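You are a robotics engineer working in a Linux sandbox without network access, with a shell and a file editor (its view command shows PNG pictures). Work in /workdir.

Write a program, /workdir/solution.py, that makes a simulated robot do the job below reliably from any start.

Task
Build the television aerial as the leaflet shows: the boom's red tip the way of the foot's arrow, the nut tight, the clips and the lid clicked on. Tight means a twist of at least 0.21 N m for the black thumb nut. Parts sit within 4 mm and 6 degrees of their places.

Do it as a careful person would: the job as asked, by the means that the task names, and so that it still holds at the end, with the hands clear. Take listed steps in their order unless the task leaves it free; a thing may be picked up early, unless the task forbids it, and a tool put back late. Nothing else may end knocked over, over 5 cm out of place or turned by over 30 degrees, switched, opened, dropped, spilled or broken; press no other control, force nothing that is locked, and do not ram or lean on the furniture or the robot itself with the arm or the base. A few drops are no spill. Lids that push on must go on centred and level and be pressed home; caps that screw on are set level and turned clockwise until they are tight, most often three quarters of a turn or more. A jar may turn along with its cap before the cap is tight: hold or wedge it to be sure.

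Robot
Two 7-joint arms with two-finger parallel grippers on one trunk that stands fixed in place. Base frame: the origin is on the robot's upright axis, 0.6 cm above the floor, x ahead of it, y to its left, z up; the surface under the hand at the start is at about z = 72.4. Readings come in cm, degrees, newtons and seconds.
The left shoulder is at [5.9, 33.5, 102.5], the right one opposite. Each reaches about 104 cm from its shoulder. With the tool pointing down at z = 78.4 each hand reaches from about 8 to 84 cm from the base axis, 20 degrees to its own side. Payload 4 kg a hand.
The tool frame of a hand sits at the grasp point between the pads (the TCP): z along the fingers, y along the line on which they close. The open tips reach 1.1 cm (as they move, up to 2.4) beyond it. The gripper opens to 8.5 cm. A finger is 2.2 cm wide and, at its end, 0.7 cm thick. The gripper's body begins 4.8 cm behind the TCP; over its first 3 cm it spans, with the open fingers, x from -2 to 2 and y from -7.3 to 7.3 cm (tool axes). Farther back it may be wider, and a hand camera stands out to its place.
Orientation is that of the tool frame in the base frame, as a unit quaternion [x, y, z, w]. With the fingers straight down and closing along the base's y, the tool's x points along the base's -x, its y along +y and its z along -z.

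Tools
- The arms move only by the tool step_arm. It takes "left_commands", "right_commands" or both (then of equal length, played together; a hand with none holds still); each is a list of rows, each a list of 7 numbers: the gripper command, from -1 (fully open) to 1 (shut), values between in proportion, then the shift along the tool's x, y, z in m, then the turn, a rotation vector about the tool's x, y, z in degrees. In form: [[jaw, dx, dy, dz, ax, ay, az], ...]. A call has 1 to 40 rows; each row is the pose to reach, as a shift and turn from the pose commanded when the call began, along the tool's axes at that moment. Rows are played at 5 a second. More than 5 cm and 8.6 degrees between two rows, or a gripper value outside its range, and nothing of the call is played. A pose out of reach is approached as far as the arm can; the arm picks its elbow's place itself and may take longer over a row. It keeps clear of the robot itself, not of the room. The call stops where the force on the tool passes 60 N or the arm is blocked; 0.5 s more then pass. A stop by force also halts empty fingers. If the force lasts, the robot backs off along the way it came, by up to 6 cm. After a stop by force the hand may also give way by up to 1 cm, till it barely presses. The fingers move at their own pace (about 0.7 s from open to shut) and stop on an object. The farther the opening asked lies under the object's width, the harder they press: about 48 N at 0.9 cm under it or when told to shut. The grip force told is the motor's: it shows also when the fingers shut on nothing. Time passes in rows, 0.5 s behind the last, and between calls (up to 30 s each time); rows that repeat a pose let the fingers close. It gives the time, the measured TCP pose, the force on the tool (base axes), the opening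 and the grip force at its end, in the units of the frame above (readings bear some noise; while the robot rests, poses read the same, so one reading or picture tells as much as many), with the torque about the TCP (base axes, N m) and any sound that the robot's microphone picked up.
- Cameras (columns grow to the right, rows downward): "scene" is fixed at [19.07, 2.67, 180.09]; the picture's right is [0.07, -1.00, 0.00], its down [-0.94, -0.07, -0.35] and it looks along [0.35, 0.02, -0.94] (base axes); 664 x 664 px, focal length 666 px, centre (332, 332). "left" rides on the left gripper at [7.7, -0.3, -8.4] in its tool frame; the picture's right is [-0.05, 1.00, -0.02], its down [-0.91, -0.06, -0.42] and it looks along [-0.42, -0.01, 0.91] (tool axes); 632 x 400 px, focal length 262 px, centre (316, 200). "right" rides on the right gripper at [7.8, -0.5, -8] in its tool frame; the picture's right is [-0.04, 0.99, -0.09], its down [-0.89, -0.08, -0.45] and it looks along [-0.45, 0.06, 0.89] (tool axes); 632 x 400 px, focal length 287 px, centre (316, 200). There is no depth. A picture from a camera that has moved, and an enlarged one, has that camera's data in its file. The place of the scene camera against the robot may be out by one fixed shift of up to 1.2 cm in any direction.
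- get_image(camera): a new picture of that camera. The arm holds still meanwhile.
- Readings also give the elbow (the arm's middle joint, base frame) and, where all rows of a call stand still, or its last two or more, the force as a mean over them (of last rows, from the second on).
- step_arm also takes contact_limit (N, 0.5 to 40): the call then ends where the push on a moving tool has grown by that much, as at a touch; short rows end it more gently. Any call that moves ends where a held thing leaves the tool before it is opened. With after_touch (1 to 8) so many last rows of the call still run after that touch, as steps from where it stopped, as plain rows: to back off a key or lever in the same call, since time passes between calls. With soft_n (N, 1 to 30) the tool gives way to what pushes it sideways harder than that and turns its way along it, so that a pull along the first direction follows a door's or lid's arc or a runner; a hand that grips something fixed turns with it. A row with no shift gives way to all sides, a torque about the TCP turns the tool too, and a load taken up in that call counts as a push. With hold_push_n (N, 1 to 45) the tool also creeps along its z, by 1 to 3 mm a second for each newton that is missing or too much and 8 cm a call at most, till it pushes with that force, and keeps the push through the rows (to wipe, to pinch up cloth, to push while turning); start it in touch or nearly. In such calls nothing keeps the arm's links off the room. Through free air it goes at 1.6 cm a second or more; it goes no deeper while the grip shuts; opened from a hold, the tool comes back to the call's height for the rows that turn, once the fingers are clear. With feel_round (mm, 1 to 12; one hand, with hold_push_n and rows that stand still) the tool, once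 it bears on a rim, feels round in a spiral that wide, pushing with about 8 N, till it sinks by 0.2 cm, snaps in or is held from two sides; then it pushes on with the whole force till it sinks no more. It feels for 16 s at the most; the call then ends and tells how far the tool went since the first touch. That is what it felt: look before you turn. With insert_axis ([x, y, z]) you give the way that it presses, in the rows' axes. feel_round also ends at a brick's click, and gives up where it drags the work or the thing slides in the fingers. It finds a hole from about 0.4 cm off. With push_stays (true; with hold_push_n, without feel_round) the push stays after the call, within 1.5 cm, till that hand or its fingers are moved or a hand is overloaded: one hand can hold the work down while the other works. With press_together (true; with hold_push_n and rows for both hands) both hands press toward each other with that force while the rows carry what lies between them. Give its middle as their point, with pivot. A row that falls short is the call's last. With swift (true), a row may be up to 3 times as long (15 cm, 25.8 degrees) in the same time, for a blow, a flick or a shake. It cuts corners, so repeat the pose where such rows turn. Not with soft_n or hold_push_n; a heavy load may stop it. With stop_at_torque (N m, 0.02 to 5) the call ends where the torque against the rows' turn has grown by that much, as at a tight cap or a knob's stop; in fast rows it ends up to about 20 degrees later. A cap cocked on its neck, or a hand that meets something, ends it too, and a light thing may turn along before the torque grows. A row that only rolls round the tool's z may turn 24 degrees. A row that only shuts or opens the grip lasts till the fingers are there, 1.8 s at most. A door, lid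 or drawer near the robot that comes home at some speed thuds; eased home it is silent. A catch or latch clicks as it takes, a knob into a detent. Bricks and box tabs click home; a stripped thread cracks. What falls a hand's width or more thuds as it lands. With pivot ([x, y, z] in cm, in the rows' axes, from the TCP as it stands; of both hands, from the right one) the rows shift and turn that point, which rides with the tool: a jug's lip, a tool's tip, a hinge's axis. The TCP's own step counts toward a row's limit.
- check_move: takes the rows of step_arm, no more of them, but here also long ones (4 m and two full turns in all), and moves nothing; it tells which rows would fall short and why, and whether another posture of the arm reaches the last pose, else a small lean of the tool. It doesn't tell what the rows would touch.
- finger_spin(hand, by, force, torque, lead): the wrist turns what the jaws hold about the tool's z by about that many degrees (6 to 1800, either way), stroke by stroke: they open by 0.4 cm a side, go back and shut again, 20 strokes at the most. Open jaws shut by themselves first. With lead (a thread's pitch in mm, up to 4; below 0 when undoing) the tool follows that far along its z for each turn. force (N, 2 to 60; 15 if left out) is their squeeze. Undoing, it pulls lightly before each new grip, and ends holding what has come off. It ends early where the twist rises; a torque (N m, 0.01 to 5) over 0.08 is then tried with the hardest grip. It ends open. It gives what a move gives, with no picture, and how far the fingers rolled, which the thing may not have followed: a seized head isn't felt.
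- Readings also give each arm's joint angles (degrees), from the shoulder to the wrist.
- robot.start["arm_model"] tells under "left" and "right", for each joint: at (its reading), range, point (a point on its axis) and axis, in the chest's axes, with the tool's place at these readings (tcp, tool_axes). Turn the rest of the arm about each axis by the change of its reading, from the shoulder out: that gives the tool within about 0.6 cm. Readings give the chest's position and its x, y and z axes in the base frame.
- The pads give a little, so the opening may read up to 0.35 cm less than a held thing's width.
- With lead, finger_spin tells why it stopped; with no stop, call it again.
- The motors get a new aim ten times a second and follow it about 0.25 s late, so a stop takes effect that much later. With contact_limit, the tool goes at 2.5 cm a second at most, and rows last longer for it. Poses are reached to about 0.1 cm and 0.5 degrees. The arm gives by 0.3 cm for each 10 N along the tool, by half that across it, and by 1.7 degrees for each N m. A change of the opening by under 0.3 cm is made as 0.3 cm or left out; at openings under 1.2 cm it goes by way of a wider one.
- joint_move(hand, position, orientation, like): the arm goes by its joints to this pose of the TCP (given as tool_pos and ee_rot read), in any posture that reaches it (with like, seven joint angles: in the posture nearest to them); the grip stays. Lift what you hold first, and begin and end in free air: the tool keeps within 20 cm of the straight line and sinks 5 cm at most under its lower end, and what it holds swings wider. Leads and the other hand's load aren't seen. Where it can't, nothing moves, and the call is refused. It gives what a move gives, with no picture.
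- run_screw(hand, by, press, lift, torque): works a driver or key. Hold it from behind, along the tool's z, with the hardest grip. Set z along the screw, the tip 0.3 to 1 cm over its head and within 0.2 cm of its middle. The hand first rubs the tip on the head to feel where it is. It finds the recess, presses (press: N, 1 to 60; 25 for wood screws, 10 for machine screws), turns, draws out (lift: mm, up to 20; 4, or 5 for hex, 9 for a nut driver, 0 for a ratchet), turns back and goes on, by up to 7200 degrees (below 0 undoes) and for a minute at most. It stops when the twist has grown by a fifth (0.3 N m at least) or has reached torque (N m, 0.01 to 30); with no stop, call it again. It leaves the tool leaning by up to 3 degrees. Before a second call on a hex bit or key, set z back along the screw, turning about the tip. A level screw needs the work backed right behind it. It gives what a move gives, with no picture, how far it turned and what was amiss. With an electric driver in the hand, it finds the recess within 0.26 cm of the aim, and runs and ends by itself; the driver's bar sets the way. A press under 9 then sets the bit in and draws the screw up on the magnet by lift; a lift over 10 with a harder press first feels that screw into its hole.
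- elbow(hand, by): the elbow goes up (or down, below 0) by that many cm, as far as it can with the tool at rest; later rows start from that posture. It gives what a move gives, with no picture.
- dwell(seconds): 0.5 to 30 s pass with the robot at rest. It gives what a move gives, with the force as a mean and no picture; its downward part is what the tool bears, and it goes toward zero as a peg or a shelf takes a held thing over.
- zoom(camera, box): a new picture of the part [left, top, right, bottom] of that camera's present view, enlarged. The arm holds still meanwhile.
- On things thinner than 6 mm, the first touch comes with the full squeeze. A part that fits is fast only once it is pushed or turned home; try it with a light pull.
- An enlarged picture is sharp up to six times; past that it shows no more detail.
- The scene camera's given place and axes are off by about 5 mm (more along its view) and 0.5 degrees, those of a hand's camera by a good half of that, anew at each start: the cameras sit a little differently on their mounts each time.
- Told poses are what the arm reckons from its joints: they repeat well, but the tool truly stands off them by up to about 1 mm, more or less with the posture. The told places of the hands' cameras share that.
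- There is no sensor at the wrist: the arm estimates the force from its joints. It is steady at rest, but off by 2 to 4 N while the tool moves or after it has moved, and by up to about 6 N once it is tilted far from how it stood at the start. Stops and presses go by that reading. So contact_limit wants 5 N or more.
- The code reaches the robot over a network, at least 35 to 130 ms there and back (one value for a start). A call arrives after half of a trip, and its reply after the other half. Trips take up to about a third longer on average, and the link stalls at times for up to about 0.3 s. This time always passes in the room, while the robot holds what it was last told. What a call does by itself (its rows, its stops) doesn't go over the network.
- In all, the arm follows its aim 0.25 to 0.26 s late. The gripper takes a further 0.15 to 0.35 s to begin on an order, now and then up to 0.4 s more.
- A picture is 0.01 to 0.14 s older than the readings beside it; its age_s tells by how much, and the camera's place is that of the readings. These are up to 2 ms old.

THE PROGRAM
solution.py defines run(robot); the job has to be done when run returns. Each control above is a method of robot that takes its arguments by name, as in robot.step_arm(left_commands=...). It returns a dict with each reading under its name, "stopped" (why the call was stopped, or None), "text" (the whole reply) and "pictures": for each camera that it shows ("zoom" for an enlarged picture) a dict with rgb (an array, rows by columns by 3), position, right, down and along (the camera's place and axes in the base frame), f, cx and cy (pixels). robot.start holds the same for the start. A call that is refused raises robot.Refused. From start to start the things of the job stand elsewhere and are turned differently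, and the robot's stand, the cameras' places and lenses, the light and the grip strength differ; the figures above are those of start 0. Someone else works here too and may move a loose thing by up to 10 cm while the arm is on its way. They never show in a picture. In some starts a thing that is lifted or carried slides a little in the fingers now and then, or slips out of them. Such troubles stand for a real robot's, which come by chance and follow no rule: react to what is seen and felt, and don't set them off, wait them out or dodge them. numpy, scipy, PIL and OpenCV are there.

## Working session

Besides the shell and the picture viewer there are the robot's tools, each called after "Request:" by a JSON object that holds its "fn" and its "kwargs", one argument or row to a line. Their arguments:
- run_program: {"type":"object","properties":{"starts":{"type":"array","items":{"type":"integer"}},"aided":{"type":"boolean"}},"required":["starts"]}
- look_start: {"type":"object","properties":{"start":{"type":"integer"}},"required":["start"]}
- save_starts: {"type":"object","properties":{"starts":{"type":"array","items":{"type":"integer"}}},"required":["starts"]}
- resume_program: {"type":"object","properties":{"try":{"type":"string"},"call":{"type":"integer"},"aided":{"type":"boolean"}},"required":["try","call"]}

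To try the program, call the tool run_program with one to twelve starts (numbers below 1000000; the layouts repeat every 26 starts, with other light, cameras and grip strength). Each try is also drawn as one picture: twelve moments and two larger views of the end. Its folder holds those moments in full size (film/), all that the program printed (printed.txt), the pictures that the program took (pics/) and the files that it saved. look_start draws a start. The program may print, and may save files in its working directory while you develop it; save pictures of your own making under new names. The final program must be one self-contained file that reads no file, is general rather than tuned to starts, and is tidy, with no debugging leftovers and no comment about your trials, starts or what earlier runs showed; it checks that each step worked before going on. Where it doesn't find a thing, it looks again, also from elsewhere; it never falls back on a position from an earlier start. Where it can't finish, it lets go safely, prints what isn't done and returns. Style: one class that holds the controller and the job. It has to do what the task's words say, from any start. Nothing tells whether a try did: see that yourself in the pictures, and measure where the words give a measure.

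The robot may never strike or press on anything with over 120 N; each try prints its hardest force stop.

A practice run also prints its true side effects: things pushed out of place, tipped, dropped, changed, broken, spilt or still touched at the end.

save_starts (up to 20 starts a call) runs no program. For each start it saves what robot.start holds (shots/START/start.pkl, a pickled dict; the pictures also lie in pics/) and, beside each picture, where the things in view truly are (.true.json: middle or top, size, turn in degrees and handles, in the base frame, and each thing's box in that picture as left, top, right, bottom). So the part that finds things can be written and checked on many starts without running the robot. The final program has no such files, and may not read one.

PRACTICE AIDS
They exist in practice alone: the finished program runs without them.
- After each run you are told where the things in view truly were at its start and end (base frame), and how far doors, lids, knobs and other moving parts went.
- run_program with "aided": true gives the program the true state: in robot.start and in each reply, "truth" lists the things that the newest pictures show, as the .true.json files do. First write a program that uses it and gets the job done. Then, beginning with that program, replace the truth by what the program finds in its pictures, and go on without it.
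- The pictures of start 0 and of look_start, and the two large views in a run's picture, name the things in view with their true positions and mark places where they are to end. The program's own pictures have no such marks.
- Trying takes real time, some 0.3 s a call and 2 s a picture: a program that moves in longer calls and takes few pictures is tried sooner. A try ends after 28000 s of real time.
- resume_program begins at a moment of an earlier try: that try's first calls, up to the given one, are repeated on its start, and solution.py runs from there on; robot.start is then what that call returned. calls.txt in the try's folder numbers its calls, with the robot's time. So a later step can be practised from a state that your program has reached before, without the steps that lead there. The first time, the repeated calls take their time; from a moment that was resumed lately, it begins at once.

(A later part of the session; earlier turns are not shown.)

```bash
cd /workdir && sed -n 330,660p src/40_job*
```

```text
            raise RuntimeError(f"the {part.kind} has shifted in the fingers")
        part.pose, part.grip = found.pose, inv(found.pose) @ tool

    def refit_aerial(self, views, point):
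        """Corrects the pose of all that is built so far, which may have slid on the mat."""
        frame, loose = shift(*point), self.known(*self.built())
        pairs = [(joined(self.built(), frame), screened(view, loose)) for view in views]
        found = fit(pairs, frame, (0.35, 0.35, 0.08), (0.1, 0.1, 1.5))
        if found.score < SEEN - 0.03 * self.setbacks:
            self.lose(self.part("foot"), "has been moved")
        self.move_aerial(found.pose @ inv(frame))

    def inspect(self, hand, part):
        """Checks from close by that a loose part is where it was, and corrects its neighbours' poses too."""
        self.jaws(hand, WIDE_OPEN)
        span = min(max(part.model.high - part.model.low) + 3, 14)
        views = self.close_views(hand, carry(part.pose, part.model.middle), span)
        found = close_fit(self.past_others(part, views), part.kind, self.scale, part.pose)
        if found.count < 40 or found.score < (0.45 if part.doubted else SEEN):
            self.lose(part, "isn't where it was")
        part.pose, part.doubted = found.pose, part.doubted and bool(found.score < 0.8)
        for other in self.known(part):
            if not other.built and clearance([other], [part], 5) < 5:
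                self.refit(other, views[:1], 0.15, 2.0)

    def look_at(self, part):
        """Inspects a part from the easiest free place over it."""
        tools = np.array([tool_pose(carry(part.pose, part.model.middle), yaw, (ahead, aside)) @ shift(z=-back)
                          for back in (9, 14) for yaw in range(0, 360, 30)
                          for ahead in (0, 15, 30) for aside in (-20, 0, 20)])
        options = [(cost + apart(tool, part.pose) / 3, hand, tool) for hand, arm in self.arms.items()
                   for cost, tool in zip(effort(arm, tools), tools) if cost < np.inf]
        for _, hand, tool in sorted(options, key=lambda option: option[0]):
            if clearance([body(hand_model(WIDE_OPEN), tool)], self.obstacles(None)) > 2.0:
                self.park(OTHER[hand])
                self.travel(hand, tool)
                return self.inspect(hand, part)

    # ------------------------------------------------------------ taking and putting down

    def room_for(self, part, pose, grip, width, play):
        """How clear of everything the hand, open by the play, stays on its way to a grip on the part at the pose."""
        sunk = self.board.pose[2, 3] - carry(pose, part.model.points)[:, 2].min()
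        ground = [self.floor(np.clip(sunk - BOARD_THICKNESS, 0, MAT_THICKNESS)),
                  body(self.board.model, self.board.pose @ shift(z=-np.clip(sunk, 0, 0.3) * (sunk < 0.4)))]
        hands = [body(hand_model(round(width + play, 1)), pose @ grip @ shift(z=-back)) for back in (0, 1.5, 4)]
        least = max(0.15 - 0.1 * self.setbacks, -0.15)
        if (clearance([hands[0], body(hand_model(round(width, 1)), pose @ grip)], ground, least) < least
                or clearance(hands[:1], [body(part.model, pose)], 0.1) < 0.1):
            return -1.0
        return clearance(hands, self.obstacles(part), 1.0)

    def plan_grip(self, part, onward=None, suits=None):
        """The best grip on a loose part as (hand, index, play), or None.

        onward(hand) gives each grip's cost for what is to follow; suits(hand, grip, width) has the last word.
        """
        ways, options = grips(part.kind, self.scale), []
        tools = part.pose @ ways.poses
        shunned = sum(np.maximum(4 - 2 * np.linalg.norm(tools - missed, axis=(1, 2)), 0) for missed in self.misses)
        for hand, arm in self.arms.items():
            costs = ways.costs + shunned + effort(arm, tools, min(42.0 + 10 * self.setbacks, 62.0))
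            costs += onward(hand) if onward else 0.0
            options += [(costs[index], hand, index) for index in np.flatnonzero(costs < np.inf)]
        best, least = None, np.inf
        for cost, hand, index in sorted(options):
            if cost >= least:
                break
            for play, toll in ((1.5, 0.0), (0.9, 0.6)):
                grip, width = ways.poses[index], ways.widths[index]
                room = self.room_for(part, part.pose, grip, width, play)
                total = cost + toll + 4 * (1 - room) ** 2
                if room > 0.1 and total < least and (suits is None or suits(hand, grip, width) is not None):
                    best, least = (hand, index, play), total
        return best

    def close_on(self, hand, part, index, play):
        """Goes in from the stand-off, shuts the fingers and checks what they have."""
        ways = grips(part.kind, self.scale)
        goal, width = part.pose @ ways.poses[index], ways.widths[index]
        self.misses.append(goal)
        self.jaws(hand, width + play)
        if self.feel(hand, goal @ shift(z=0.1 * min(self.setbacks, 2) * (width < FIRM)), 6.0, 0.45):
            self.back_off(hand, 0.15)
        if apart(self.pose(hand), goal @ shift(z=0.25 * (width < FIRM))) > 0.55:
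            raise RuntimeError(f"the fingers met something over the {part.kind}")
        self.jaws(hand, 0.0)
        if self.width(hand) < 0.25 and part.doubted:
            self.lose(part, "isn't where it seemed")
        if not max(width - 0.4, 0.3) < self.width(hand) < width + 0.3:
            self.jaws(hand, width + play)
            raise RuntimeError(f"the fingers missed the {part.kind}")
        off = inv(self.misses.pop()) @ self.pose(hand)
        part.grip, part.width, part.doubted = ways.poses[index] @ shift(off[0, 3], 0, off[2, 3]), width, False

    def take(self, part, plan):
        """Looks closely at a loose part and grips it as plan() says; gives the hand."""
        ways = grips(part.kind, self.scale)
        for _ in range(4):
            choice = plan()
            if choice is None:
                self.look_at(part)
                choice = plan()
            if choice is None and part.doubted and self.setbacks > 3:
                self.lose(part, "isn't where it seemed")
            if choice is None:
                raise RuntimeError(f"no way to grip the {part.kind}")
            hand, index, play = choice
            self.park(OTHER[hand])
            self.travel(hand, part.pose @ ways.poses[index] @ shift(z=-STAND_OFF))
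            self.inspect(hand, part)
            if self.room_for(part, part.pose, ways.poses[index], ways.widths[index], play) > 0.05:
                self.close_on(hand, part, index, play)
                self.held[hand] = part
                return hand
        raise RuntimeError(f"no room for the fingers at the {part.kind}")

    def pick_up(self, part, plan):
        """Takes a part and lifts it, unless something holds it down; gives the hand."""
        hand = self.take(part, plan)
        start = self.pose(hand)
        if self.feel(hand, shift(z=4.0) @ start, 10.0, 0.5):
            self.follow(hand, [start], 0.5)
            self.let_go(hand)
            raise RuntimeError(f"the {part.kind} is caught")
        return hand

    def let_go(self, hand, play=1.2):
        part = self.held.pop(hand)
        self.jaws(hand, max(self.width(hand), part.width) + play)
        self.back_off(hand)

    def set_down(self, hand):
        """Puts the held part down at a free place."""
        self.park(OTHER[hand])
        goal = self.free_place(hand) @ self.held[hand].grip
        self.travel(hand, shift(z=2.5) @ goal)
        self.feel(hand, shift(z=-0.15) @ goal)
        self.let_go(hand)

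    def free_place(self, hand):
        """A pose for the held part on the board or the mat, clear of the others and easy to reach."""
        part, (depth, length) = self.held[hand], self.board.half
        hanging = tool_pose(np.zeros(3), yaw_and_lean(self.pose(hand))[0]) @ inv(part.grip)
        flat = placed(inv(self.board.pose) @ levelled(hanging), np.zeros(3))
        flat = shift(z=-carry(flat, part.model.points)[:, 2].min()) @ flat
        yaws = [0, *(np.arange(0, 360, 45) - heading(flat[:3, np.abs(flat[2, :3]).argmin()]))]
        spots = np.array([shift(x, y, -BOARD_THICKNESS * (x < -depth)) @ turn(z=yaw) @ flat for yaw in yaws
                          for x in np.arange(1.25 - depth - MAT_DEPTH, depth, 1.25) for y in np.arange(-36, 37, 3)])
        poses = self.board.pose @ spots
        change = np.linalg.norm((poses - part.pose) / [3, 3, 3, 25], axis=(1, 2))
        from_site = np.abs(carry(inv(self.site), poses[:, :3, 3])[:, 1])
        from_shoulder = np.linalg.norm(poses[:, :2, 3] - self.arms[hand].shoulder[:2], axis=1)
        costs = (effort(self.arms[hand], poses @ part.grip, 75) + np.abs(change - 0.2 * self.setbacks)
                 + np.maximum(from_shoulder - 62, 0) / 2 + np.maximum(22 - from_site, 0) / 5 * (part.kind != "boom"))
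        others = self.obstacles(part) + self.reserved + [self.building_room(11)] * (part.kind != "boom")
        best, least = None, np.inf
        for index in feasible(costs):
            if costs[index] >= least:
                break
            x, y, _ = carry(spots[index], part.model.points).T
            on_mat = 1 - depth - MAT_DEPTH < x.min() and x.max() < -depth - 2.5
            if np.abs(y).max() < length - 1 and (on_mat or np.abs(x).max() < depth - 0.5):
                room = clearance([body(part.model, poses[index])], others, 3.5)
                total = costs[index] + 0.3 * (3.5 - room) ** 2
                if (room > 0.5 and total < least
                        and self.room_for(part, shift(z=0.8) @ poses[index], part.grip, part.width, 1.5) > 0.5):
                    best, least = poses[index], total
        if best is None:
            raise RuntimeError(f"no free place for the {part.kind}")
        return best

    def building_room(self, half_width):
        return body(make_model([box(23, half_width, (0, 12))], scale=self.scale, pitch=1.0), self.site)

    def move_aside(self, part, depth=0):
        self.uncover(part, depth)
        self.set_down(self.pick_up(part, partial(self.plan_grip, part)))

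    def uncover(self, part, depth=0):
        """Moves away what lies over a part, and then its nearest neighbours till the fingers have room."""
        loose = self.known(part, self.part("foot"), *self.built())
        rising = [body(part.model, shift(z=z) @ part.pose) for z in np.arange(0.6, 3.1, 0.4)]
        for other in sorted(loose, key=lambda other: clearance(rising, [other], 4)):
            room = clearance(rising, [other], 4)
            if depth < 2 and (room < -0.25 or room < 4 and self.plan_grip(part) is None):
                self.move_aside(other, depth + 1)

    def hold_board(self, hand, passing):
        """Holds the board down with the fingertips, well clear of the passing bodies; tells whether there was room."""
        (depth, length), side = self.board.half, SIDE_OF[hand]
        tools = self.board.pose @ np.array([tool_pose((x, y * side, tip_reach(0)), yaw) for yaw in range(0, 360, 45)
                                            for x in np.arange(2 - depth, 2, 2) for y in np.arange(length - 2, 5, -2)])
        for tool in tools[feasible(effort(self.arms[hand], tools) + np.abs(36 - tools[:, 1, 3] * side) / 10)]:
            fingers = [body(hand_model(0.0), tool)]
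            if clearance(fingers, self.obstacles(None)) > 0.8 and clearance(fingers, passing, 7.0) > 6.0:
                self.bear_on(hand, self.touch(hand, tool), 22.0)
                return True
        return False

    def carry_foot(self, *stops):
        """Takes the foot, with what is built on it, through the poses to the last one.

        A stretched arm may bear only part of its weight, so the other hand keeps the board from being dragged along.
        """
        foot = self.part("foot")
        handle = self.part("nut") if self.part("nut").built else foot
        arrivals = stops[-1] @ inv(foot.pose) @ handle.pose @ grips(handle.kind, self.scale).poses
        hand = self.take(handle, partial(self.plan_grip, handle, lambda hand: effort(self.arms[hand], arrivals)))
        grip, level = inv(foot.pose) @ handle.pose @ handle.grip, foot.pose[2, 3] + 1.3
        tools = [shift(z=level - stop[2, 3]) @ stop @ grip for stop in (foot.pose, *stops)]
        path = [pose for a, b in zip(tools, tools[1:]) for pose in sweep(self.arms[hand], a, b)]
        helped = clearance([foot], [self.board]) < 0.5 and self.hold_board(
            OTHER[hand], [one for tool in path[::3] for one in self.load(hand, tool)])
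        self.follow(hand, path, 1.0)
        self.feel(hand, shift(z=-1.0) @ stops[-1] @ grip, 8.0, 0.25)
        self.let_go(hand)
        if helped:
            self.back_off(OTHER[hand])
        foot.built = True
        self.move_aerial(stops[-1] @ inv(foot.pose))
        self.jaws(hand, WIDE_OPEN)
        saddle = self.seat_of(STEPS[0])[:3, 3]
        self.refit_aerial(self.close_views(hand, saddle, 14), saddle)

    def draw_aerial_from(self, part):
        """Sets the aerial aside, so that a part that has fallen under it lies open."""
        home, others = self.part("foot").pose, self.known(*self.built()) + [self.room]
        column = [body(part.model, shift(z=z) @ part.pose) for z in (0, 5)]

        def aerial_at(way):
            return [body(one.model, home @ shift(*way) @ inv(home) @ one.pose) for one in self.built()]

        ways = np.array(list(itertools.product(range(-30, 31, 4), (-5, 0, 5))))
        merits = np.array([clearance(column, aerial_at(way), 7.0) - 0.05 * np.abs(way).sum() for way in ways])
        for way in ways[feasible(np.where(merits > 1, -merits, np.inf))]:
            if all(clearance(aerial_at(u * way), others, 0.3) > u - 0.8 for u in np.linspace(0.2, 1, 5)):
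                return self.carry_foot(home @ shift(*way))
        raise RuntimeError(f"the {part.kind} is out of reach")

    # ------------------------------------------------------------ bringing a part to its seat

    def seat_of(self, step):
        return self.part(step.base).pose @ shift(*np.multiply(step.seat, self.scale))

    def seat_effort(self, kind, seat, hand, grip):
        return np.array([effort(self.arms[hand], seat @ same @ grip, 3.0 if kind == "nut" else 33.0)
                         for same in alike(kind)])

    def seat_for(self, part, seat, hand, grip, width):
        """Of the ways round in which a part fits its seat, the best for this grip, or None."""
        lifted = shift(z=0.4 if part.kind == "balun" else 0.1)
        least = (-0.1 if hand in self.held else 0.05) - 0.05 * self.setbacks
        for index in feasible(self.seat_effort(part.kind, seat, hand, grip)):
            pose = seat @ alike(part.kind)[index]
            if width > FIRM and self.room_for(part, pose @ lifted, grip, width, 0.4) > least:
                return pose
        return None

    def meeting_for(self, part, seat, giver, grip, width):
        """Where and by which grip the other hand can take the part over to seat it: (pose, index), or None."""
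        taker, ways = OTHER[giver], grips(part.kind, self.scale)
        points, offers = [carry(self.part("foot").pose, (-3, -17, height)) for height in (11, 14, 17, 21, 25)], []
        for index in np.flatnonzero((ways.widths > FIRM) & (ways.poses[:, 2, 2] < -0.999)):
            poses = meetings(grip, ways.poses[index], SIDE_OF[giver], points)
            costs = (effort(self.arms[giver], poses @ grip, 105) + poses[:, 2, 3] / 3
                     + effort(self.arms[taker], poses @ ways.poses[index], 105) + 3 * ways.costs[index])
            offers.append((costs.min(), index, poses[feasible(costs)]))
        giving = [body(hand_model(round(width + play, 1)), grip) for play in (0, 1.8)]
        least = 0.0 if giver in self.held else 0.15 if part.kind == "nut" else 0.25
        for _, index, poses in sorted(offers, key=lambda offer: offer[0]):
            taking = [body(hand_model(round(min(ways.widths[index] + play, WIDE_OPEN), 1)),
                           ways.poses[index] @ shift(z=-back))
                      for play, back in ((0, 0), (1.6, 0), (1.6, 2), (WIDE_OPEN, STAND_OFF))]
            if (clearance(taking, giving, 0.3) > least
                    and self.seat_for(part, seat, taker, ways.poses[index], ways.widths[index]) is not None):
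                for pose in poses:
                    group = [body(one.model, pose @ one.pose) for one in giving + taking] + [body(part.model, pose)]
                    if clearance(group, self.obstacles(part) + [self.board, self.floor()], 2.0) >= 2.0:
                        return pose, index
        return None

    def plan_fetch(self, part, seat):
        """A grip with which a part can be seated, or be handed over if it doesn't lie upright."""
        ways = grips(part.kind, self.scale)
        if tilt(part.pose) > 45:
            at_clip = np.abs((ways.poses @ [0, 0, 1.8, 1])[:, 1]) < 3.9 * self.scale * (part.kind in ROD_LENGTH)
            return self.plan_grip(part, lambda hand: np.where(at_clip, np.inf, 1 - SIDE_OF[hand] * ways.poses[:, 2, 1]),
                                  partial(self.meeting_for, part, seat))
        return self.plan_grip(part, lambda hand: self.seat_effort(part.kind, seat, hand, ways.poses).min(0),
                              partial(self.seat_for, part, seat))

    def hand_over(self, giver, seat):
        """The other hand takes the held part from its top; gives that hand."""
        part, taker = self.held[giver], OTHER[giver]
        meeting, ways = self.meeting_for(part, seat, giver, part.grip, part.width), grips(part.kind, self.scale)
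        if meeting is None:
            raise RuntimeError(f"the {part.kind} can't be handed over as it is held")
        pose, index = meeting
        self.travel(giver, pose @ part.grip)
        self.jaws(taker, WIDE_OPEN)
        self.travel(taker, part.pose @ ways.poses[index] @ shift(z=-STAND_OFF))
        self.refit_held(giver, self.close_views(taker, carry(part.pose, part.model.middle), 10), 0.2)
        self.close_on(taker, part, index, 1.6)
        self.held[taker] = self.held.pop(giver)
        self.jaws(giver, self.width(giver) + 1.8)
        self.back_off(giver)
        self.park(giver)
        return taker

    def fetch(self, kind, seat):
        """Gets a part of this kind into a hand that can seat it; gives the hand."""
        spare = [part for part in self.parts if part.kind == kind and not part.built]
        if not any(part.known for part in spare):
            self.hunt(spare[0])
        spare = sorted((part for part in spare if part.known), key=lambda part: apart(part.pose, seat))
        part = next((part for part in spare if self.plan_fetch(part, seat)), spare[0])
        self.uncover(part)
        if self.plan_fetch(part, seat) is None:
            if self.setbacks > 1 and clearance([part], [self.building_room(11)]) < 0 and self.plan_grip(part) is None:
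                self.draw_aerial_from(part)
            self.move_aside(part)
            self.place_foot()
        hand = self.pick_up(part, partial(self.plan_fetch, part, seat))
        return self.hand_over(hand, seat) if tilt(part.pose) > 45 else hand

    def look_at_seat(self, hand, step):
        """Fresh views of the step's seat, with which the aerial's pose is corrected."""
        point = carry(self.seat_of(step), (0, 0, step.entry + 1))
        views = self.close_views(hand, point, 9)
        if hand in self.held:
```

```bash
cd /workdir && sed -n 660,905p src/40_job*
```

```text
        if hand in self.held:
            self.refit_held(hand, views)
        self.refit_aerial(views, point)
        self.refit(self.part(step.base), views, 0.08, 0.7)
        return views

    def aim(self, hand, step):
        """The tool's pose with the held part in its seat."""
        part, seat = self.held[hand], self.seat_of(step)
        pose = min((seat @ same for same in alike(part.kind)), key=lambda pose: np.abs(pose - part.pose).sum())
        if apart(part.pose, seat) > 8 or tilt(inv(pose) @ part.pose) > (3 if part.kind == "nut" else 12):
            pose = self.seat_for(part, seat, hand, part.grip, part.width)
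        if pose is None:
            raise RuntimeError(f"the {part.kind} can't be seated as it is held")
        return pose @ part.grip

    def lower_into(self, hand, step):
        """Lowers the held part into its seat, by eye and then by feel."""
        entry, proud = step.entry * self.scale, {"nut": 0.85, "balun": 0.75, "boom": 0.3}.get(step.kind, 0.35)
        for attempt in range(4):
            self.travel(hand, shift(z=entry + 1.8) @ self.aim(hand, step))
            self.look_at_seat(hand, step)
            goal = self.aim(hand, step)
            self.follow(hand, [shift(z=entry + 0.6) @ goal], 1.5)
            self.feel(hand, shift(z=-0.35) @ goal, 7.0, 0.2)
            left = self.pose(hand)[2, 3] - goal[2, 3]
            if left > proud and attempt and step.kind in ("boom", "nut"):
                self.play(hand, np.zeros((5, 6)), hold_push_n=9, feel_round=3)
                left = self.pose(hand)[2, 3] - goal[2, 3]
            if left < proud or self.clicks > self.held[hand].clicks:
                return
            self.lift(hand, entry + 1.8 - left)
        raise RuntimeError(f"the {step.kind} doesn't go into its seat")

    def seat(self, hand, step):
        """Seats the held part. If it slips out just over the seat, that is where it is looked for first."""
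        part = self.held[hand]
        part.clicks, part.presses = self.clicks, 0
        try:
            self.lower_into(hand, step)
        finally:
            if not part.known and apart(part.pose, self.seat_of(step)) < 5:
                part.pose, part.known = self.seat_of(step) @ shift(z=0.3), True

    def sits(self, part, step, proud=0.9):
        off, angle = misfit(part.kind, part.pose, self.seat_of(step))
        return np.linalg.norm(off[:2]) < 0.4 and abs(off[2]) < proud and angle < 6

    def check_seated(self, hand, part, step, proud):
        self.jaws(hand, WIDE_OPEN)
        views = self.look_at_seat(hand, step)
        part.pose = self.seat_of(step)
        if not self.refit(part, views, 0.2, 3.0):
            self.lose(part, "isn't in its seat")
        if not self.sits(part, step, proud):
            raise RuntimeError(f"the {part.kind} doesn't sit right")

    # ------------------------------------------------------------ making parts fast

    def over_boom(self, hand, x, z, yaws=(90, -90), lean=0.0):
        """The easiest tool pose over the boom with the shut fingertips at x and z."""
        spot = self.part("boom").pose @ shift(x * self.scale, 0, z * self.scale) @ turn(y=lean)
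        tools = np.array([spot @ turn(z=yaw) @ turn(x=180) @ shift(z=-tip_reach(0)) for yaw in yaws])
        return tools[effort(self.arms[hand], tools).argmin()]

    def top_of(self, part):
        """Where a seated part's top is along the boom and above it, and the hand on that side."""
        boom = self.part("boom").pose
        x, _, z = carry(inv(boom) @ part.pose, (0, 0, PRESS_HEIGHT.get(part.kind, 2.98) * self.scale)) / self.scale
        return x, z, "left" if x * boom[1, 0] > 0 else "right"

    def touch(self, hand, tool):
        """Sets the shut fingertips down at the pose; gives the force that was read in free air."""
        self.jaws(hand, 0.0)
        self.travel(hand, tool @ shift(z=-2.5))
        self.follow(hand, [tool @ shift(z=-1.0)], 1.5)
        free = self.push(hand)
        self.feel(hand, tool @ shift(z=0.5), 6.0, 0.2)
        return free

    def bear_on(self, hand, free, force, clicks=np.inf):
        """Pushes down, step by step, up to the force or till there have been more clicks than these."""
        for _ in range(12):
            lacking = force - (self.push(hand) - free)
            if lacking < 2 or self.clicks > clicks:
                break
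            self.follow(hand, [shift(z=-min(0.4, lacking / 30)) @ self.pose(hand)], 0.2)

    def press(self, part):
        """Presses a seated part till it clicks, the other hand keeping the aerial from tipping; gives the hand."""
        x, z, hand = self.top_of(part)
        helper, far_out = OTHER[hand], abs(x) > 10
        part.presses += 1
        self.park(helper)
        if far_out:
            rest = self.top_of(self.part("lid"))[:2] if x > 0 else (11.0, 1.5)
            self.bear_on(helper, self.touch(helper, self.over_boom(helper, *rest)), 14.0)
        self.bear_on(hand, self.touch(hand, self.over_boom(hand, x, z)), 42.0 + 5 * part.presses, part.clicks)
        self.back_off(hand, STAND_OFF + 1)
        if far_out:
            self.back_off(helper)
        return hand

    def tighten(self, hand):
        """Runs the held nut down the stud while the other hand holds the boom; tells whether it got tight."""
        nut, helper = self.held.pop(hand), OTHER[hand]
        end = SIDE_OF[helper] * np.sign(self.part("boom").pose[1, 0])
        hold = self.over_boom(helper, 17.0 * end, 0.1, [90 - 90 * end], 25 * end)
        self.jaws(helper, 4.0)
        self.travel(helper, hold @ shift(z=-4))
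        self.feel(helper, hold)
        self.jaws(helper, 0.0)
        stops, level = 0, self.seat_of(STEPS[1])[2, 3] + 0.8 + tip_reach(nut.width)
        for _ in range(7):
            reason = str(self.call("finger_spin", hand=hand, by=1800, lead=1.0, torque=NUT_TORQUE)["stopped"])
            self.opening[hand] = self.width(hand)
            stops = stops + 1 if "torque asked for" in reason else 0
            if stops == 2 or "nothing" in reason:
                break
            self.lift(hand, level - self.pose(hand)[2, 3])
        self.jaws(hand, nut.width + 1.6)
        self.jaws(helper, 4.0)
        self.back_off(helper)
        self.back_off(hand)
        return stops > 0

    # ------------------------------------------------------------ the steps

    def place_foot(self):
        """Brings the foot to the middle of the mat, where both hands reach all of the aerial."""
        foot = self.part("foot")
        if not foot.known:
            self.hunt(foot)
        (along, across, height), angle = misfit("foot", foot.pose, self.site)
        if foot.built and np.hypot(along, across) < 3 and angle < 10:
            return
        share = min(1.0, 9.0 / max(abs(across), 1.0))
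        turned = self.site @ shift(along * share, across * share, height)
        drawn = placed(foot.pose, turned[:3, 3])
        self.reserved = [body(foot.model, pose) for u in np.linspace(0.1, 1, 10) for pose in (
            foot.pose + u * (drawn - foot.pose), turned @ turn(z=180 * u), turned + u * (self.site - turned))]
        in_way = [part for part in self.known(foot, *self.built())
                  if clearance([part], self.reserved) < min(0.8, clearance([part], [foot]) - 0.2)
                  or part.kind != "boom" and clearance([part], [self.building_room(8)]) < 0]
        for part in sorted(in_way, key=lambda part: part.pose[0, 3]):
            self.move_aside(part)
        self.carry_foot(drawn, turned, self.site)
        self.reserved = []

    def bring(self, step):
        """Gets a hand to the step's seat with the part in it, whether that is there already or not."""
        seat = self.seat_of(step)
        for part in self.known(*self.built()):
            if part.kind == step.kind and part.presses < 2 and self.sits(part, step):
                part.clicks = min(part.clicks, self.clicks)
                if part.kind == "nut":
                    return self.take(part, partial(self.plan_fetch, part, seat)), part
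                x, z, hand = self.top_of(part)
                self.park(OTHER[hand])
                self.travel(hand, self.over_boom(hand, x, z + STAND_OFF))
                return hand, part
        hand = self.fetch(step.kind, seat)
        self.seat(hand, step)
        return hand, self.held[hand]

    def install(self, step):
        """Does one step of the leaflet, or what is left of it, and checks it."""
        self.place_foot()
        hand, part = self.bring(step)
        if part.kind == "nut":
            fast = self.tighten(hand)
        else:
            if hand in self.held:
                self.let_go(hand, 0.7)
            if part.kind not in ("boom", "balun") and self.clicks == part.clicks:
                self.check_seated(hand, part, step, 0.7)
                hand = self.press(part)
            fast = part.kind in ("boom", "balun") or self.clicks > part.clicks
        self.check_seated(hand, part, step, 0.4)
        if not fast:
            raise RuntimeError(f"the {part.kind} isn't fast")
        part.built = True

    def withdraw(self):
        """Draws the hands back from the work; the heavy foot is let down where it is."""
        for hand in sorted(SIDE_OF, key=lambda hand: hand in self.held):
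            if hand not in self.held:
                if self.pose(hand)[2, 3] < ROUGH_LEVEL + 27:
                    if self.width(hand) > self.opening[hand] + 0.3:
                        self.jaws(hand, self.width(hand) + 1.0)
                    self.back_off(hand, 5.0)
            elif self.held[hand].kind == "foot" or self.held[hand].built:
                self.feel(hand, shift(z=-3.0) @ self.pose(hand), 8.0)
                self.let_go(hand)
            else:
                self.lift(hand, 3.0)

    def recover(self):
        """Frees the hands after a setback, and looks for whatever has fallen or been moved."""
        self.withdraw()
        if self.aerial_moved:
            self.hunt_aerial()
        for hand in list(self.held):
            self.set_down(hand)
        for part in self.parts:
            if not part.known and part.pose is not None:
                self.hunt(part)

    def persist(self, action, *arguments):
        """Tries an action till it works; tells whether it did."""
        self.mirages, self.misses = [], []
        for tries in range(TRIES):
            self.setbacks = min(tries, 5)
            try:
                if self.setbacks:
                    self.recover()
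                action(*arguments)
                return True
            except Exception as setback:
                print(f"setback: {setback}")
        return False

    def leave(self, hand):
        """Lays down what the hand may still hold, right where it is, and takes the hand away."""
        if hand in self.held:
            self.feel(hand, shift(z=-30.0) @ self.pose(hand), 6.0, 0.5)
            self.let_go(hand)
        self.park(hand)

    def build(self):
        """Goes through the job in the leaflet's order, and stops at a step that can't be done."""
        jobs = [*[(self.calibrate, hand) for hand in SIDE_OF], (self.take_stock,), (self.place_foot,),
                *[(self.install, step) for step in STEPS]]
        if all(self.persist(*job) for job in jobs):
            print("the aerial is built")
        else:
            print("not done:", ", ".join(step.kind for step in STEPS[max(len(self.built()) - 1, 0):]))
            with suppress(Exception):
                self.recover()
        for hand in SIDE_OF:
            with suppress(Exception):
                self.leave(hand)


def run(robot):
    AerialBuilder(robot).build()
```

```bash
cd /workdir && cat src/25_find*
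```

```text
# ---------------------------------------------------------------- finding things in wide pictures

RED, ORANGE, YELLOW, BLUE = (1, -1.8, 0.8), (1, -1, 0), (0.3, 0.7, -1), (-0.3, -0.7, 1)
GREEN, LIGHT, DARK, GREY = (-0.5, 1, -0.5), (0.4, 0.3, 0.3), (-0.4, -0.3, -0.3), None
HUE = np.float32([[1, -1, 0], [0, 1, -1], [0.12, 0.12, 0.12]]).T
BOARD_THICKNESS, MAT_THICKNESS, MAT_DEPTH = 0.8, 0.5, 24.0
UPRIGHT = turn()
PLAIN = ("nut", "lid")  # other things are easily mistaken for these

# How far above the table a part may lie, and the places to try there if its colour doesn't give it away.
Perch = namedtuple("Perch", "height places", defaults=[()])

# The turns (about x, y) with which a part can come to rest other than upright.
TUMBLES = {"foot": [], "boom": [(90, 0), (180, 0), (-90, 0)], "nut": [(0, 90), (0, 180)],
           "dipole": [(0, 55), (0, 90), (0, 180)], "lid": [(0, 90), (90, 0), (0, 180)],
           "balun": [(0, 124), (130, 0), (0, 180)], **dict.fromkeys(ROD_LENGTH, [(0, 90), (0, 180)])}

# The patch that gives a part away: its colour, its least width, its reach, and its place on the part.
PATCHES = {"foot": (RED, 1.0, 2.2, (5.2, 0, 1.2)), "boom": (RED, 0.6, 1.8, (20.0, 0, 1.1)),
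           "yellow": (YELLOW, 1.0, 2.6, (0, 0, 1.9)), "orange": (ORANGE, 1.0, 2.6, (0, 0, 1.9)),
           "blue": (BLUE, 1.0, 2.6, (0, 0, 1.9)), "dipole": (LIGHT, 2.0, 4.0, (0, 0, 2.5)),
           "lid": (GREY, 2.0, 4.0, (0, 0, 0.75)), "reflector": (GREY, 0.9, 2.4, (0, 0, 1.9)),
           "nut": (GREY, 1.4, 2.2, (0, 0, 1.1)), "balun": (GREEN, 0.3, 4.0, (0, 0, 0.2))}


def on_level(view, pixels, z):
    """Where the rays of the pixels meet the height z."""
    rays = np.c_[(pixels - view.centre) / view.f, np.ones(len(pixels))] @ view.camera[:3, :3].T
    return view.eye + rays * (z - view.eye[2]) / np.minimum(rays[:, 2:], -0.05)


def disc(width):
    return cv2.getStructuringElement(cv2.MORPH_ELLIPSE, (int(width) | 1,) * 2)


def find_board(views, level):
    """The green board: the pose of its top's middle (y along its length), its half sizes, its hue in each camera."""
    step, greens = 0.25, {}
    grid = np.stack(np.meshgrid(np.arange(30, 100, step), np.arange(-70, 75, step), level), -1)[:, :, 0]
    votes, strips = np.zeros(grid.shape[:2]), grid.reshape(20, -1, 3)
    for hand in {view.hand for view in views}:
        own = [view for view in views if view.hand == hand]
        seen = np.reshape([in_sight(view, strip) for view in own for strip in strips], (-1, *votes.shape))
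        hues = np.array([cv2.medianBlur(tone_at(view, grid), 3) @ HUE[:, :2] for view in own])
        greenness = np.minimum(-hues[seen][:, 0], hues[seen][:, 1])
        greens[hand] = np.median(hues[seen][greenness > np.percentile(greenness, 70)], 0)
        votes += (np.where(np.linalg.norm(hues - greens[hand], axis=3) < 0.1, 1.1, -1) * seen).sum(0)
    green = cv2.morphologyEx((votes > 0).astype(np.uint8), cv2.MORPH_OPEN, disc(5))
    labels, _ = ndimage.label(cv2.morphologyEx(green, cv2.MORPH_CLOSE, disc(15)))
    points = grid[labels == 1 + np.bincount(labels.ravel(), minlength=2)[1:].argmax()]
    spans = {yaw: np.percentile(carry(turn(z=-yaw), points), (0.2, 99.8), axis=0) for yaw in np.arange(-30, 30, 0.25)}
    yaw = min(spans, key=lambda yaw: np.ptp(spans[yaw], axis=0)[:2].prod())
    return SimpleNamespace(pose=turn(z=yaw) @ shift(*spans[yaw].mean(0)), hues=greens,
                           half=np.ptp(spans[yaw], axis=0)[:2] / 2 + 0.1)


def find_border(views, board, side, beyond, colour):
    """At which of the distances beyond one end of the board the table's look changes most toward the colour."""
    grid = np.stack(np.meshgrid(np.arange(-30, -2, 0.5), side * (board.half[1] + beyond), -1.0), -1)[:, :, 0]
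    points = carry(board.pose, grid)
    change = sum(ndimage.gaussian_filter1d(tone_at(view, points) @ np.float32(colour), 3, axis=0, order=1)
                 * in_sight(view, points.reshape(-1, 3)).reshape(grid.shape[:2]) for view in views)
    return side * (board.half[1] + np.median(beyond[change.argmax(0)]))


def find_room(views, board):
    """What the hands keep out of: the wall on the right, the leaflet behind, the valves past the mat's left end."""
    wall = find_border(views, board, -1, np.arange(9, 25, 0.2), DARK)
    mat = find_border(views, board, 1, np.arange(0.5, 9, 0.1), ORANGE)
    leaflet, leaflet_size, _ = box((0, 10), 29, (0, 29))
    solids = [box(100, (wall - 20, wall), (-5, 100)),
              (shift(board.half[0] + 2, 0, -1.3) @ turn(y=17) @ leaflet, leaflet_size, False),
              box(10.2, (mat, 90), (-5, 0.5)), box((-10.2, -6), (mat + 0.3, 90), (-5, 7.3)),
              box((-6, 0), (mat + 1.3, 90), (-5, 7.3)), box((0, 5), (mat + 1.3, 90), (-5, 10.6)),
              box((5, 10.2), (mat + 0.3, 90), (-5, 10.6)), box((-11, 50), (mat + 12, 90), (-5, 13))]
    return body(make_model(solids, pitch=2.0), board.pose)


def ground_level(board, point):
    """The board's top over the board, the mat's elsewhere."""
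    inside = (np.abs(carry(inv(board.pose), point)[:2]) < board.half).all()
    return board.pose[2, 3] - (0.0 if inside else BOARD_THICKNESS)


def in_work_area(board, point):
    """On the mat, on the board or near them, but short of the leaflet with its pictures of the parts."""
    (x, y, _), (depth, length) = carry(inv(board.pose), point), board.half
    return -MAT_DEPTH - depth < x < depth + (2.5 if abs(y) < 26 else 8) and -14 - length < y < length + 6


def coarse(view, level):
    """The view at a millimetre a pixel, with a map of its edges for each of twelve directions."""
    if view.coarse is None:
        factor = min(1.0, (view.eye[2] - level) / view.f / 0.1)
        tone = cv2.resize(view.tone, None, fx=factor, fy=factor, interpolation=cv2.INTER_AREA)
        down, right = np.gradient(TONE_STEP * tone, axis=(0, 1))
        slopes = [np.linalg.norm(np.float32(np.cos(a)) * down - np.float32(np.sin(a)) * right, axis=2)
                  for a in np.arange(12) * np.pi / 12]
        edges = [np.maximum(slopes[k] - 1.5 * slopes[k - 6] - 0.003, 0) for k in range(12)]
        edges = [cv2.dilate(np.rint(255 * edge / (edge + 0.025)).astype(np.uint8), disc(3)) for edge in edges]
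        edges = [cv2.GaussianBlur(edge, (0, 0), 1.0) for edge in edges]
        view.coarse = SimpleNamespace(**{**vars(view), "tone": tone, "edges": np.array(edges), "f": view.f * factor,
                                         "centre": (view.centre + 0.5) * factor - 0.5})
    return view.coarse


def patches(view, kind, level):
    """Spots that have the colour and size of the part's patch, as (strength, pixel)."""
    colour, least, reach, _ = PATCHES[kind]
    per_cm = view.f / (view.eye[2] - level) / 2
    tone = cv2.medianBlur((view.tone // 100).astype(np.uint8), int(3.6 * least * per_cm) | 1)
    tone = tone[::2, ::2] * TONE_STEP * 100
    around = np.array([tone - np.roll(tone, np.rint(reach * per_cm * np.r_[np.cos(a), np.sin(a)]).astype(int), (0, 1))
                       for a in np.arange(16) * np.pi / 8])
    contrast = np.linalg.norm(around @ HUE, axis=3) if colour is GREY else around @ np.float32(colour)
    relief = np.sort(contrast, axis=0)[2:6].mean(0)
    if colour is GREY:
        relief *= np.clip(1.5 - np.linalg.norm(tone @ HUE[:, :2], axis=2) / 0.2, 0, 1) * (around.mean((0, 3)) < 0.3)
    relief = cv2.GaussianBlur(np.maximum(relief, 0), (0, 0), reach * per_cm / 4)
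    peaks = np.argwhere((relief == ndimage.maximum_filter(relief, int(2 * per_cm))) & (relief > 0.015))
    return [(relief[row, column], 2 * np.array([[column, row]])) for row, column in peaks]


def edge_match(view, model, pose, moves):
    """How well the model's outline lies on a coarse view's edges after each of the small moves."""
    points, tangents, _ = outline(model, pose, view)
    way = np.rint(heading((project(view, points + 0.1 * tangents) - project(view, points)).T) / 15).astype(int) % 12
    at = project(view, points @ moves[:, :3, :3].swapaxes(1, 2) + moves[:, None, :3, 3])
    at = np.clip(np.rint(at).astype(int), 0, np.array(view.tone.shape[1::-1]) - 1)
    return view.edges[way, at[..., 1], at[..., 0]].sum(1) / 255 / (len(way) + 0.1 * len(model.points))


def guesses(view, kind, scale, pixel, board, tumbled, height):
    """The likeliest poses of a part whose patch is at the pixel, as (match, pose)."""
    model, anchor = part_model(kind, scale), np.multiply(PATCHES[kind][3], scale)
    level = ground_level(board, on_level(view, pixel, board.pose[2, 3] + 1 + height)[0]) + height
    step = min(10.0, np.degrees(0.35 / np.linalg.norm(model.points - anchor, axis=1).max()))
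    nudges = np.array([shift(x, y) for x, y in itertools.product(np.linspace(-1, 1, 11), repeat=2)])
    found = []
    for rest, period in resting_ways(kind, tumbled):
        spot = on_level(view, pixel, level + carry(rest, anchor)[2] - carry(rest, model.points)[:, 2].min())[0]
        poses = [shift(*spot) @ turn(z=yaw) @ rest @ shift(*-anchor) for yaw in np.arange(0, period, step)]
        matches = np.array([edge_match(view, model, pose, nudges) for pose in poses])
        best = matches.max(1)
        found += [(best[peak], nudges[matches[peak].argmax()] @ poses[peak])
                  for peak in np.flatnonzero(best == ndimage.maximum_filter1d(best, int(60 / step), mode="wrap"))]
    return sorted(found, key=lambda guess: -guess[0])


def resting_ways(kind, tumbled):
    """The ways in which a part may lie, each with the turn after which it looks the same again."""
    period = {"foot": 360, "boom": 360, "nut": 1}.get(kind, 180)
    turns = [(0, 0)] + TUMBLES[kind] * (tumbled or kind in ROD_LENGTH)
    return [(turn(x, y), period if (x + y) % 180 == 0 else 360) for x, y in turns]


def propped(views, model, pose, anchor, eye):
    """Of the poses that look alike from the eye, but lie higher or slant, the one that suits the coarse views best."""
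    centre, reach = carry(pose, anchor), np.linalg.norm(model.points - anchor, axis=1).max()
    ray = unit(eye - centre)
    hinge = unit(np.cross(pose[:3, (model.high - model.low).argmax()], ray))
    ways = np.array(list(itertools.product(range(-2, 12), range(-round(reach), round(reach) + 1)))) * 0.4
    moves = np.array([shift(*centre + rise * ray) @ turn(*hinge * np.degrees(slant / reach)) @ shift(*-centre)
                      for rise, slant in ways])
    match = sum(edge_match(view, model, pose, moves) for view in views)
    return moves[(match - 0.02 * np.abs(ways).sum(1)).argmax()] @ pose


def has_colour(views, kind, point, board):
    """Whether the point has the colour of this kind of rod's clip; the board shows each camera's colour cast."""
    hues = [tone_at(view, point[None, None])[0, 0] @ HUE[:, :2] - board.hues[view.hand]
            for view in views if in_sight(view, point[None])[0]]
    if kind not in ROD_LENGTH or not hues:
        return kind not in ROD_LENGTH
    red, yellow = np.median(hues, 0)
    if red + yellow > 0.45:
        return kind == ("orange" if red - 0.1 * yellow > 0.48 else "yellow")
    return kind == ("blue" if red + yellow < -0.22 else "reflector")


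def leads(views, kind, scale, board, known=(), near=None, tumbled=False, height=0.0, places=()):
    """Rough sightings of a part as (guesses, view): the clear ones first, then the best of the rest."""
    level, spots = board.pose[2, 3] + height, []
    for view in views:
        small = coarse(view, level)
        for strength, pixel in [(1.0, project(small, place[None])) for place in places] or patches(small, kind, level):
            ray = np.vstack([on_level(small, pixel, level + z) for z in np.arange(-1, 8.5, 0.25)])
            spot = ray[8]
            if in_work_area(board, spot) and in_sight(view, spot[None])[0] and depth_in(known, ray) < 0.4:
                away = 0 if near is None else np.linalg.norm(spot - near)
                spots.append((strength / (1 + away / 10), spot, small, pixel))
    tried, faint = [], []
    for _, spot, small, pixel in sorted(spots, key=lambda spot: -spot[0]):
        if len(tried) < 40 + 2 * len(places) and sum(np.linalg.norm(spot - other) < 2 for other in tried) < 3:
            tried.append(spot)
            likely = guesses(small, kind, scale, pixel, board, tumbled, height)
            if likely[0][0] > 0.6:
                yield likely, small
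            else:
                faint.append((likely, small))
    yield from sorted(faint, key=lambda lead: -lead[0][0][0])[:5 + len(places)]


def tilt_doubt(kind, angle):
    """The foot and the boom lie flat; the small parts may be propped up on something."""
    return (0.3, 0.3, 2) if kind in ("foot", "boom") else (angle, angle, 2)


def close_fit(views, kind, scale, pose):
    """The fit to close views. A poor one is sought further off, and lid and nut may lie the other way up."""
    anchor, pairs = np.multiply(PATCHES[kind][3], scale), [(part_model(kind, scale), view) for view in views]
    swing, axes = ((1, 3, 1), pose[:3, :3]) if kind in RIBS else (tilt_doubt(kind, 3), np.eye(3))
    fits = [fit(pairs, pose, 0.25, swing, pairs[0][0].middle, axes=axes)]
    rolls = [180] if kind in PLAIN else []
    if fits[0].score < 0.65:
        rolls += [0, 90, -90] if kind in ROD_LENGTH else [0]
    for roll in rolls:
        rolled = fits[0].pose @ shift(*anchor) @ turn(y=roll) @ shift(*-anchor)
        fits.append(fit(pairs, rolled, 0.7, tilt_doubt(kind, 10), pairs[0][0].middle))
        fits[-1].score -= 0.05
    return max(fits, key=lambda found: (found.score - 0.5) * found.count)


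def measure_foot(views, level):
    """Finds the foot when neither the kit's size nor the board's height is known: its pose and scale, or None."""
    everywhere = SimpleNamespace(pose=shift(z=level), half=np.array([200.0, 200.0]))
    best, best_score = None, 0.6
    for likely, small in leads(views, "foot", 1.0, everywhere):
        own = [view for view in views if view.hand == small.hand]
        first = fit([(part_model("foot", 1.0), view) for view in own if view.eye is small.eye], likely[0][1], 0.4,
                    (0.1, 0.1, 2), ray=2.5 * unit(likely[0][1][:3, 3] - small.eye)).pose
        for scale in (0.92, 0.96, 1.0, 1.04, 1.08):
            found = fit([(part_model("foot", scale), view) for view in own],
                        placed(first, small.eye + scale * (first[:3, 3] - small.eye)), 0.15, (0.1, 0.1, 1),
                        ray=0.8 * unit(first[:3, 3] - small.eye), stretch=0.02)
            if found.score > best_score:
                best, best_score = SimpleNamespace(pose=found.pose, scale=scale * found.growth), found.score
        if best_score > 0.75:
            break
    return best


def search(views, kind, scale, board, known=(), mirages=(), near=None, tumbled=False, perches=(Perch(0),), wary=False):
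    """The best fit of a part to the views that is neither a known part nor a mirage, or None.

    near is where it was last. A part that has tumbled may lie on any face, and also on the foot or the boom.
    """
    model, anchor = part_model(kind, scale), np.multiply(PATCHES[kind][3], scale)
    best, best_merit, taken = None, 1.34 if wary and kind in PLAIN else 1.08, [*known, *mirages]
    others = [part for part in known if not (tumbled and part.kind in ("foot", "boom"))]
    sightings = [leads(views, kind, scale, board, others, near, tumbled, *perch) for perch in perches]
    for likely, small in itertools.chain(*sightings):
        own = [view for view in views if view.hand == small.hand]
        for match, pose in likely[:4]:
            if match < 0.8 * likely[0][0]:
                break
            if tumbled:
                pose = propped([view.coarse for view in own], model, pose, anchor, small.eye)
            found = fit([(model, view) for view in own], pose, 0.25, tilt_doubt(kind, 6), anchor,
                        0.8 * unit(carry(pose, anchor) - small.eye))
            spot = carry(found.pose, anchor)
            if (match + found.score > best_merit and has_colour(own, kind, spot, board)
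                    and depth_in(taken, spot) < 0.1 and clearance([body(model, found.pose)], taken) > -0.45):
                best, best_merit = found, match + found.score
        if best_merit > (1.4 if kind in PLAIN else 1.3):
            break
    return best
```

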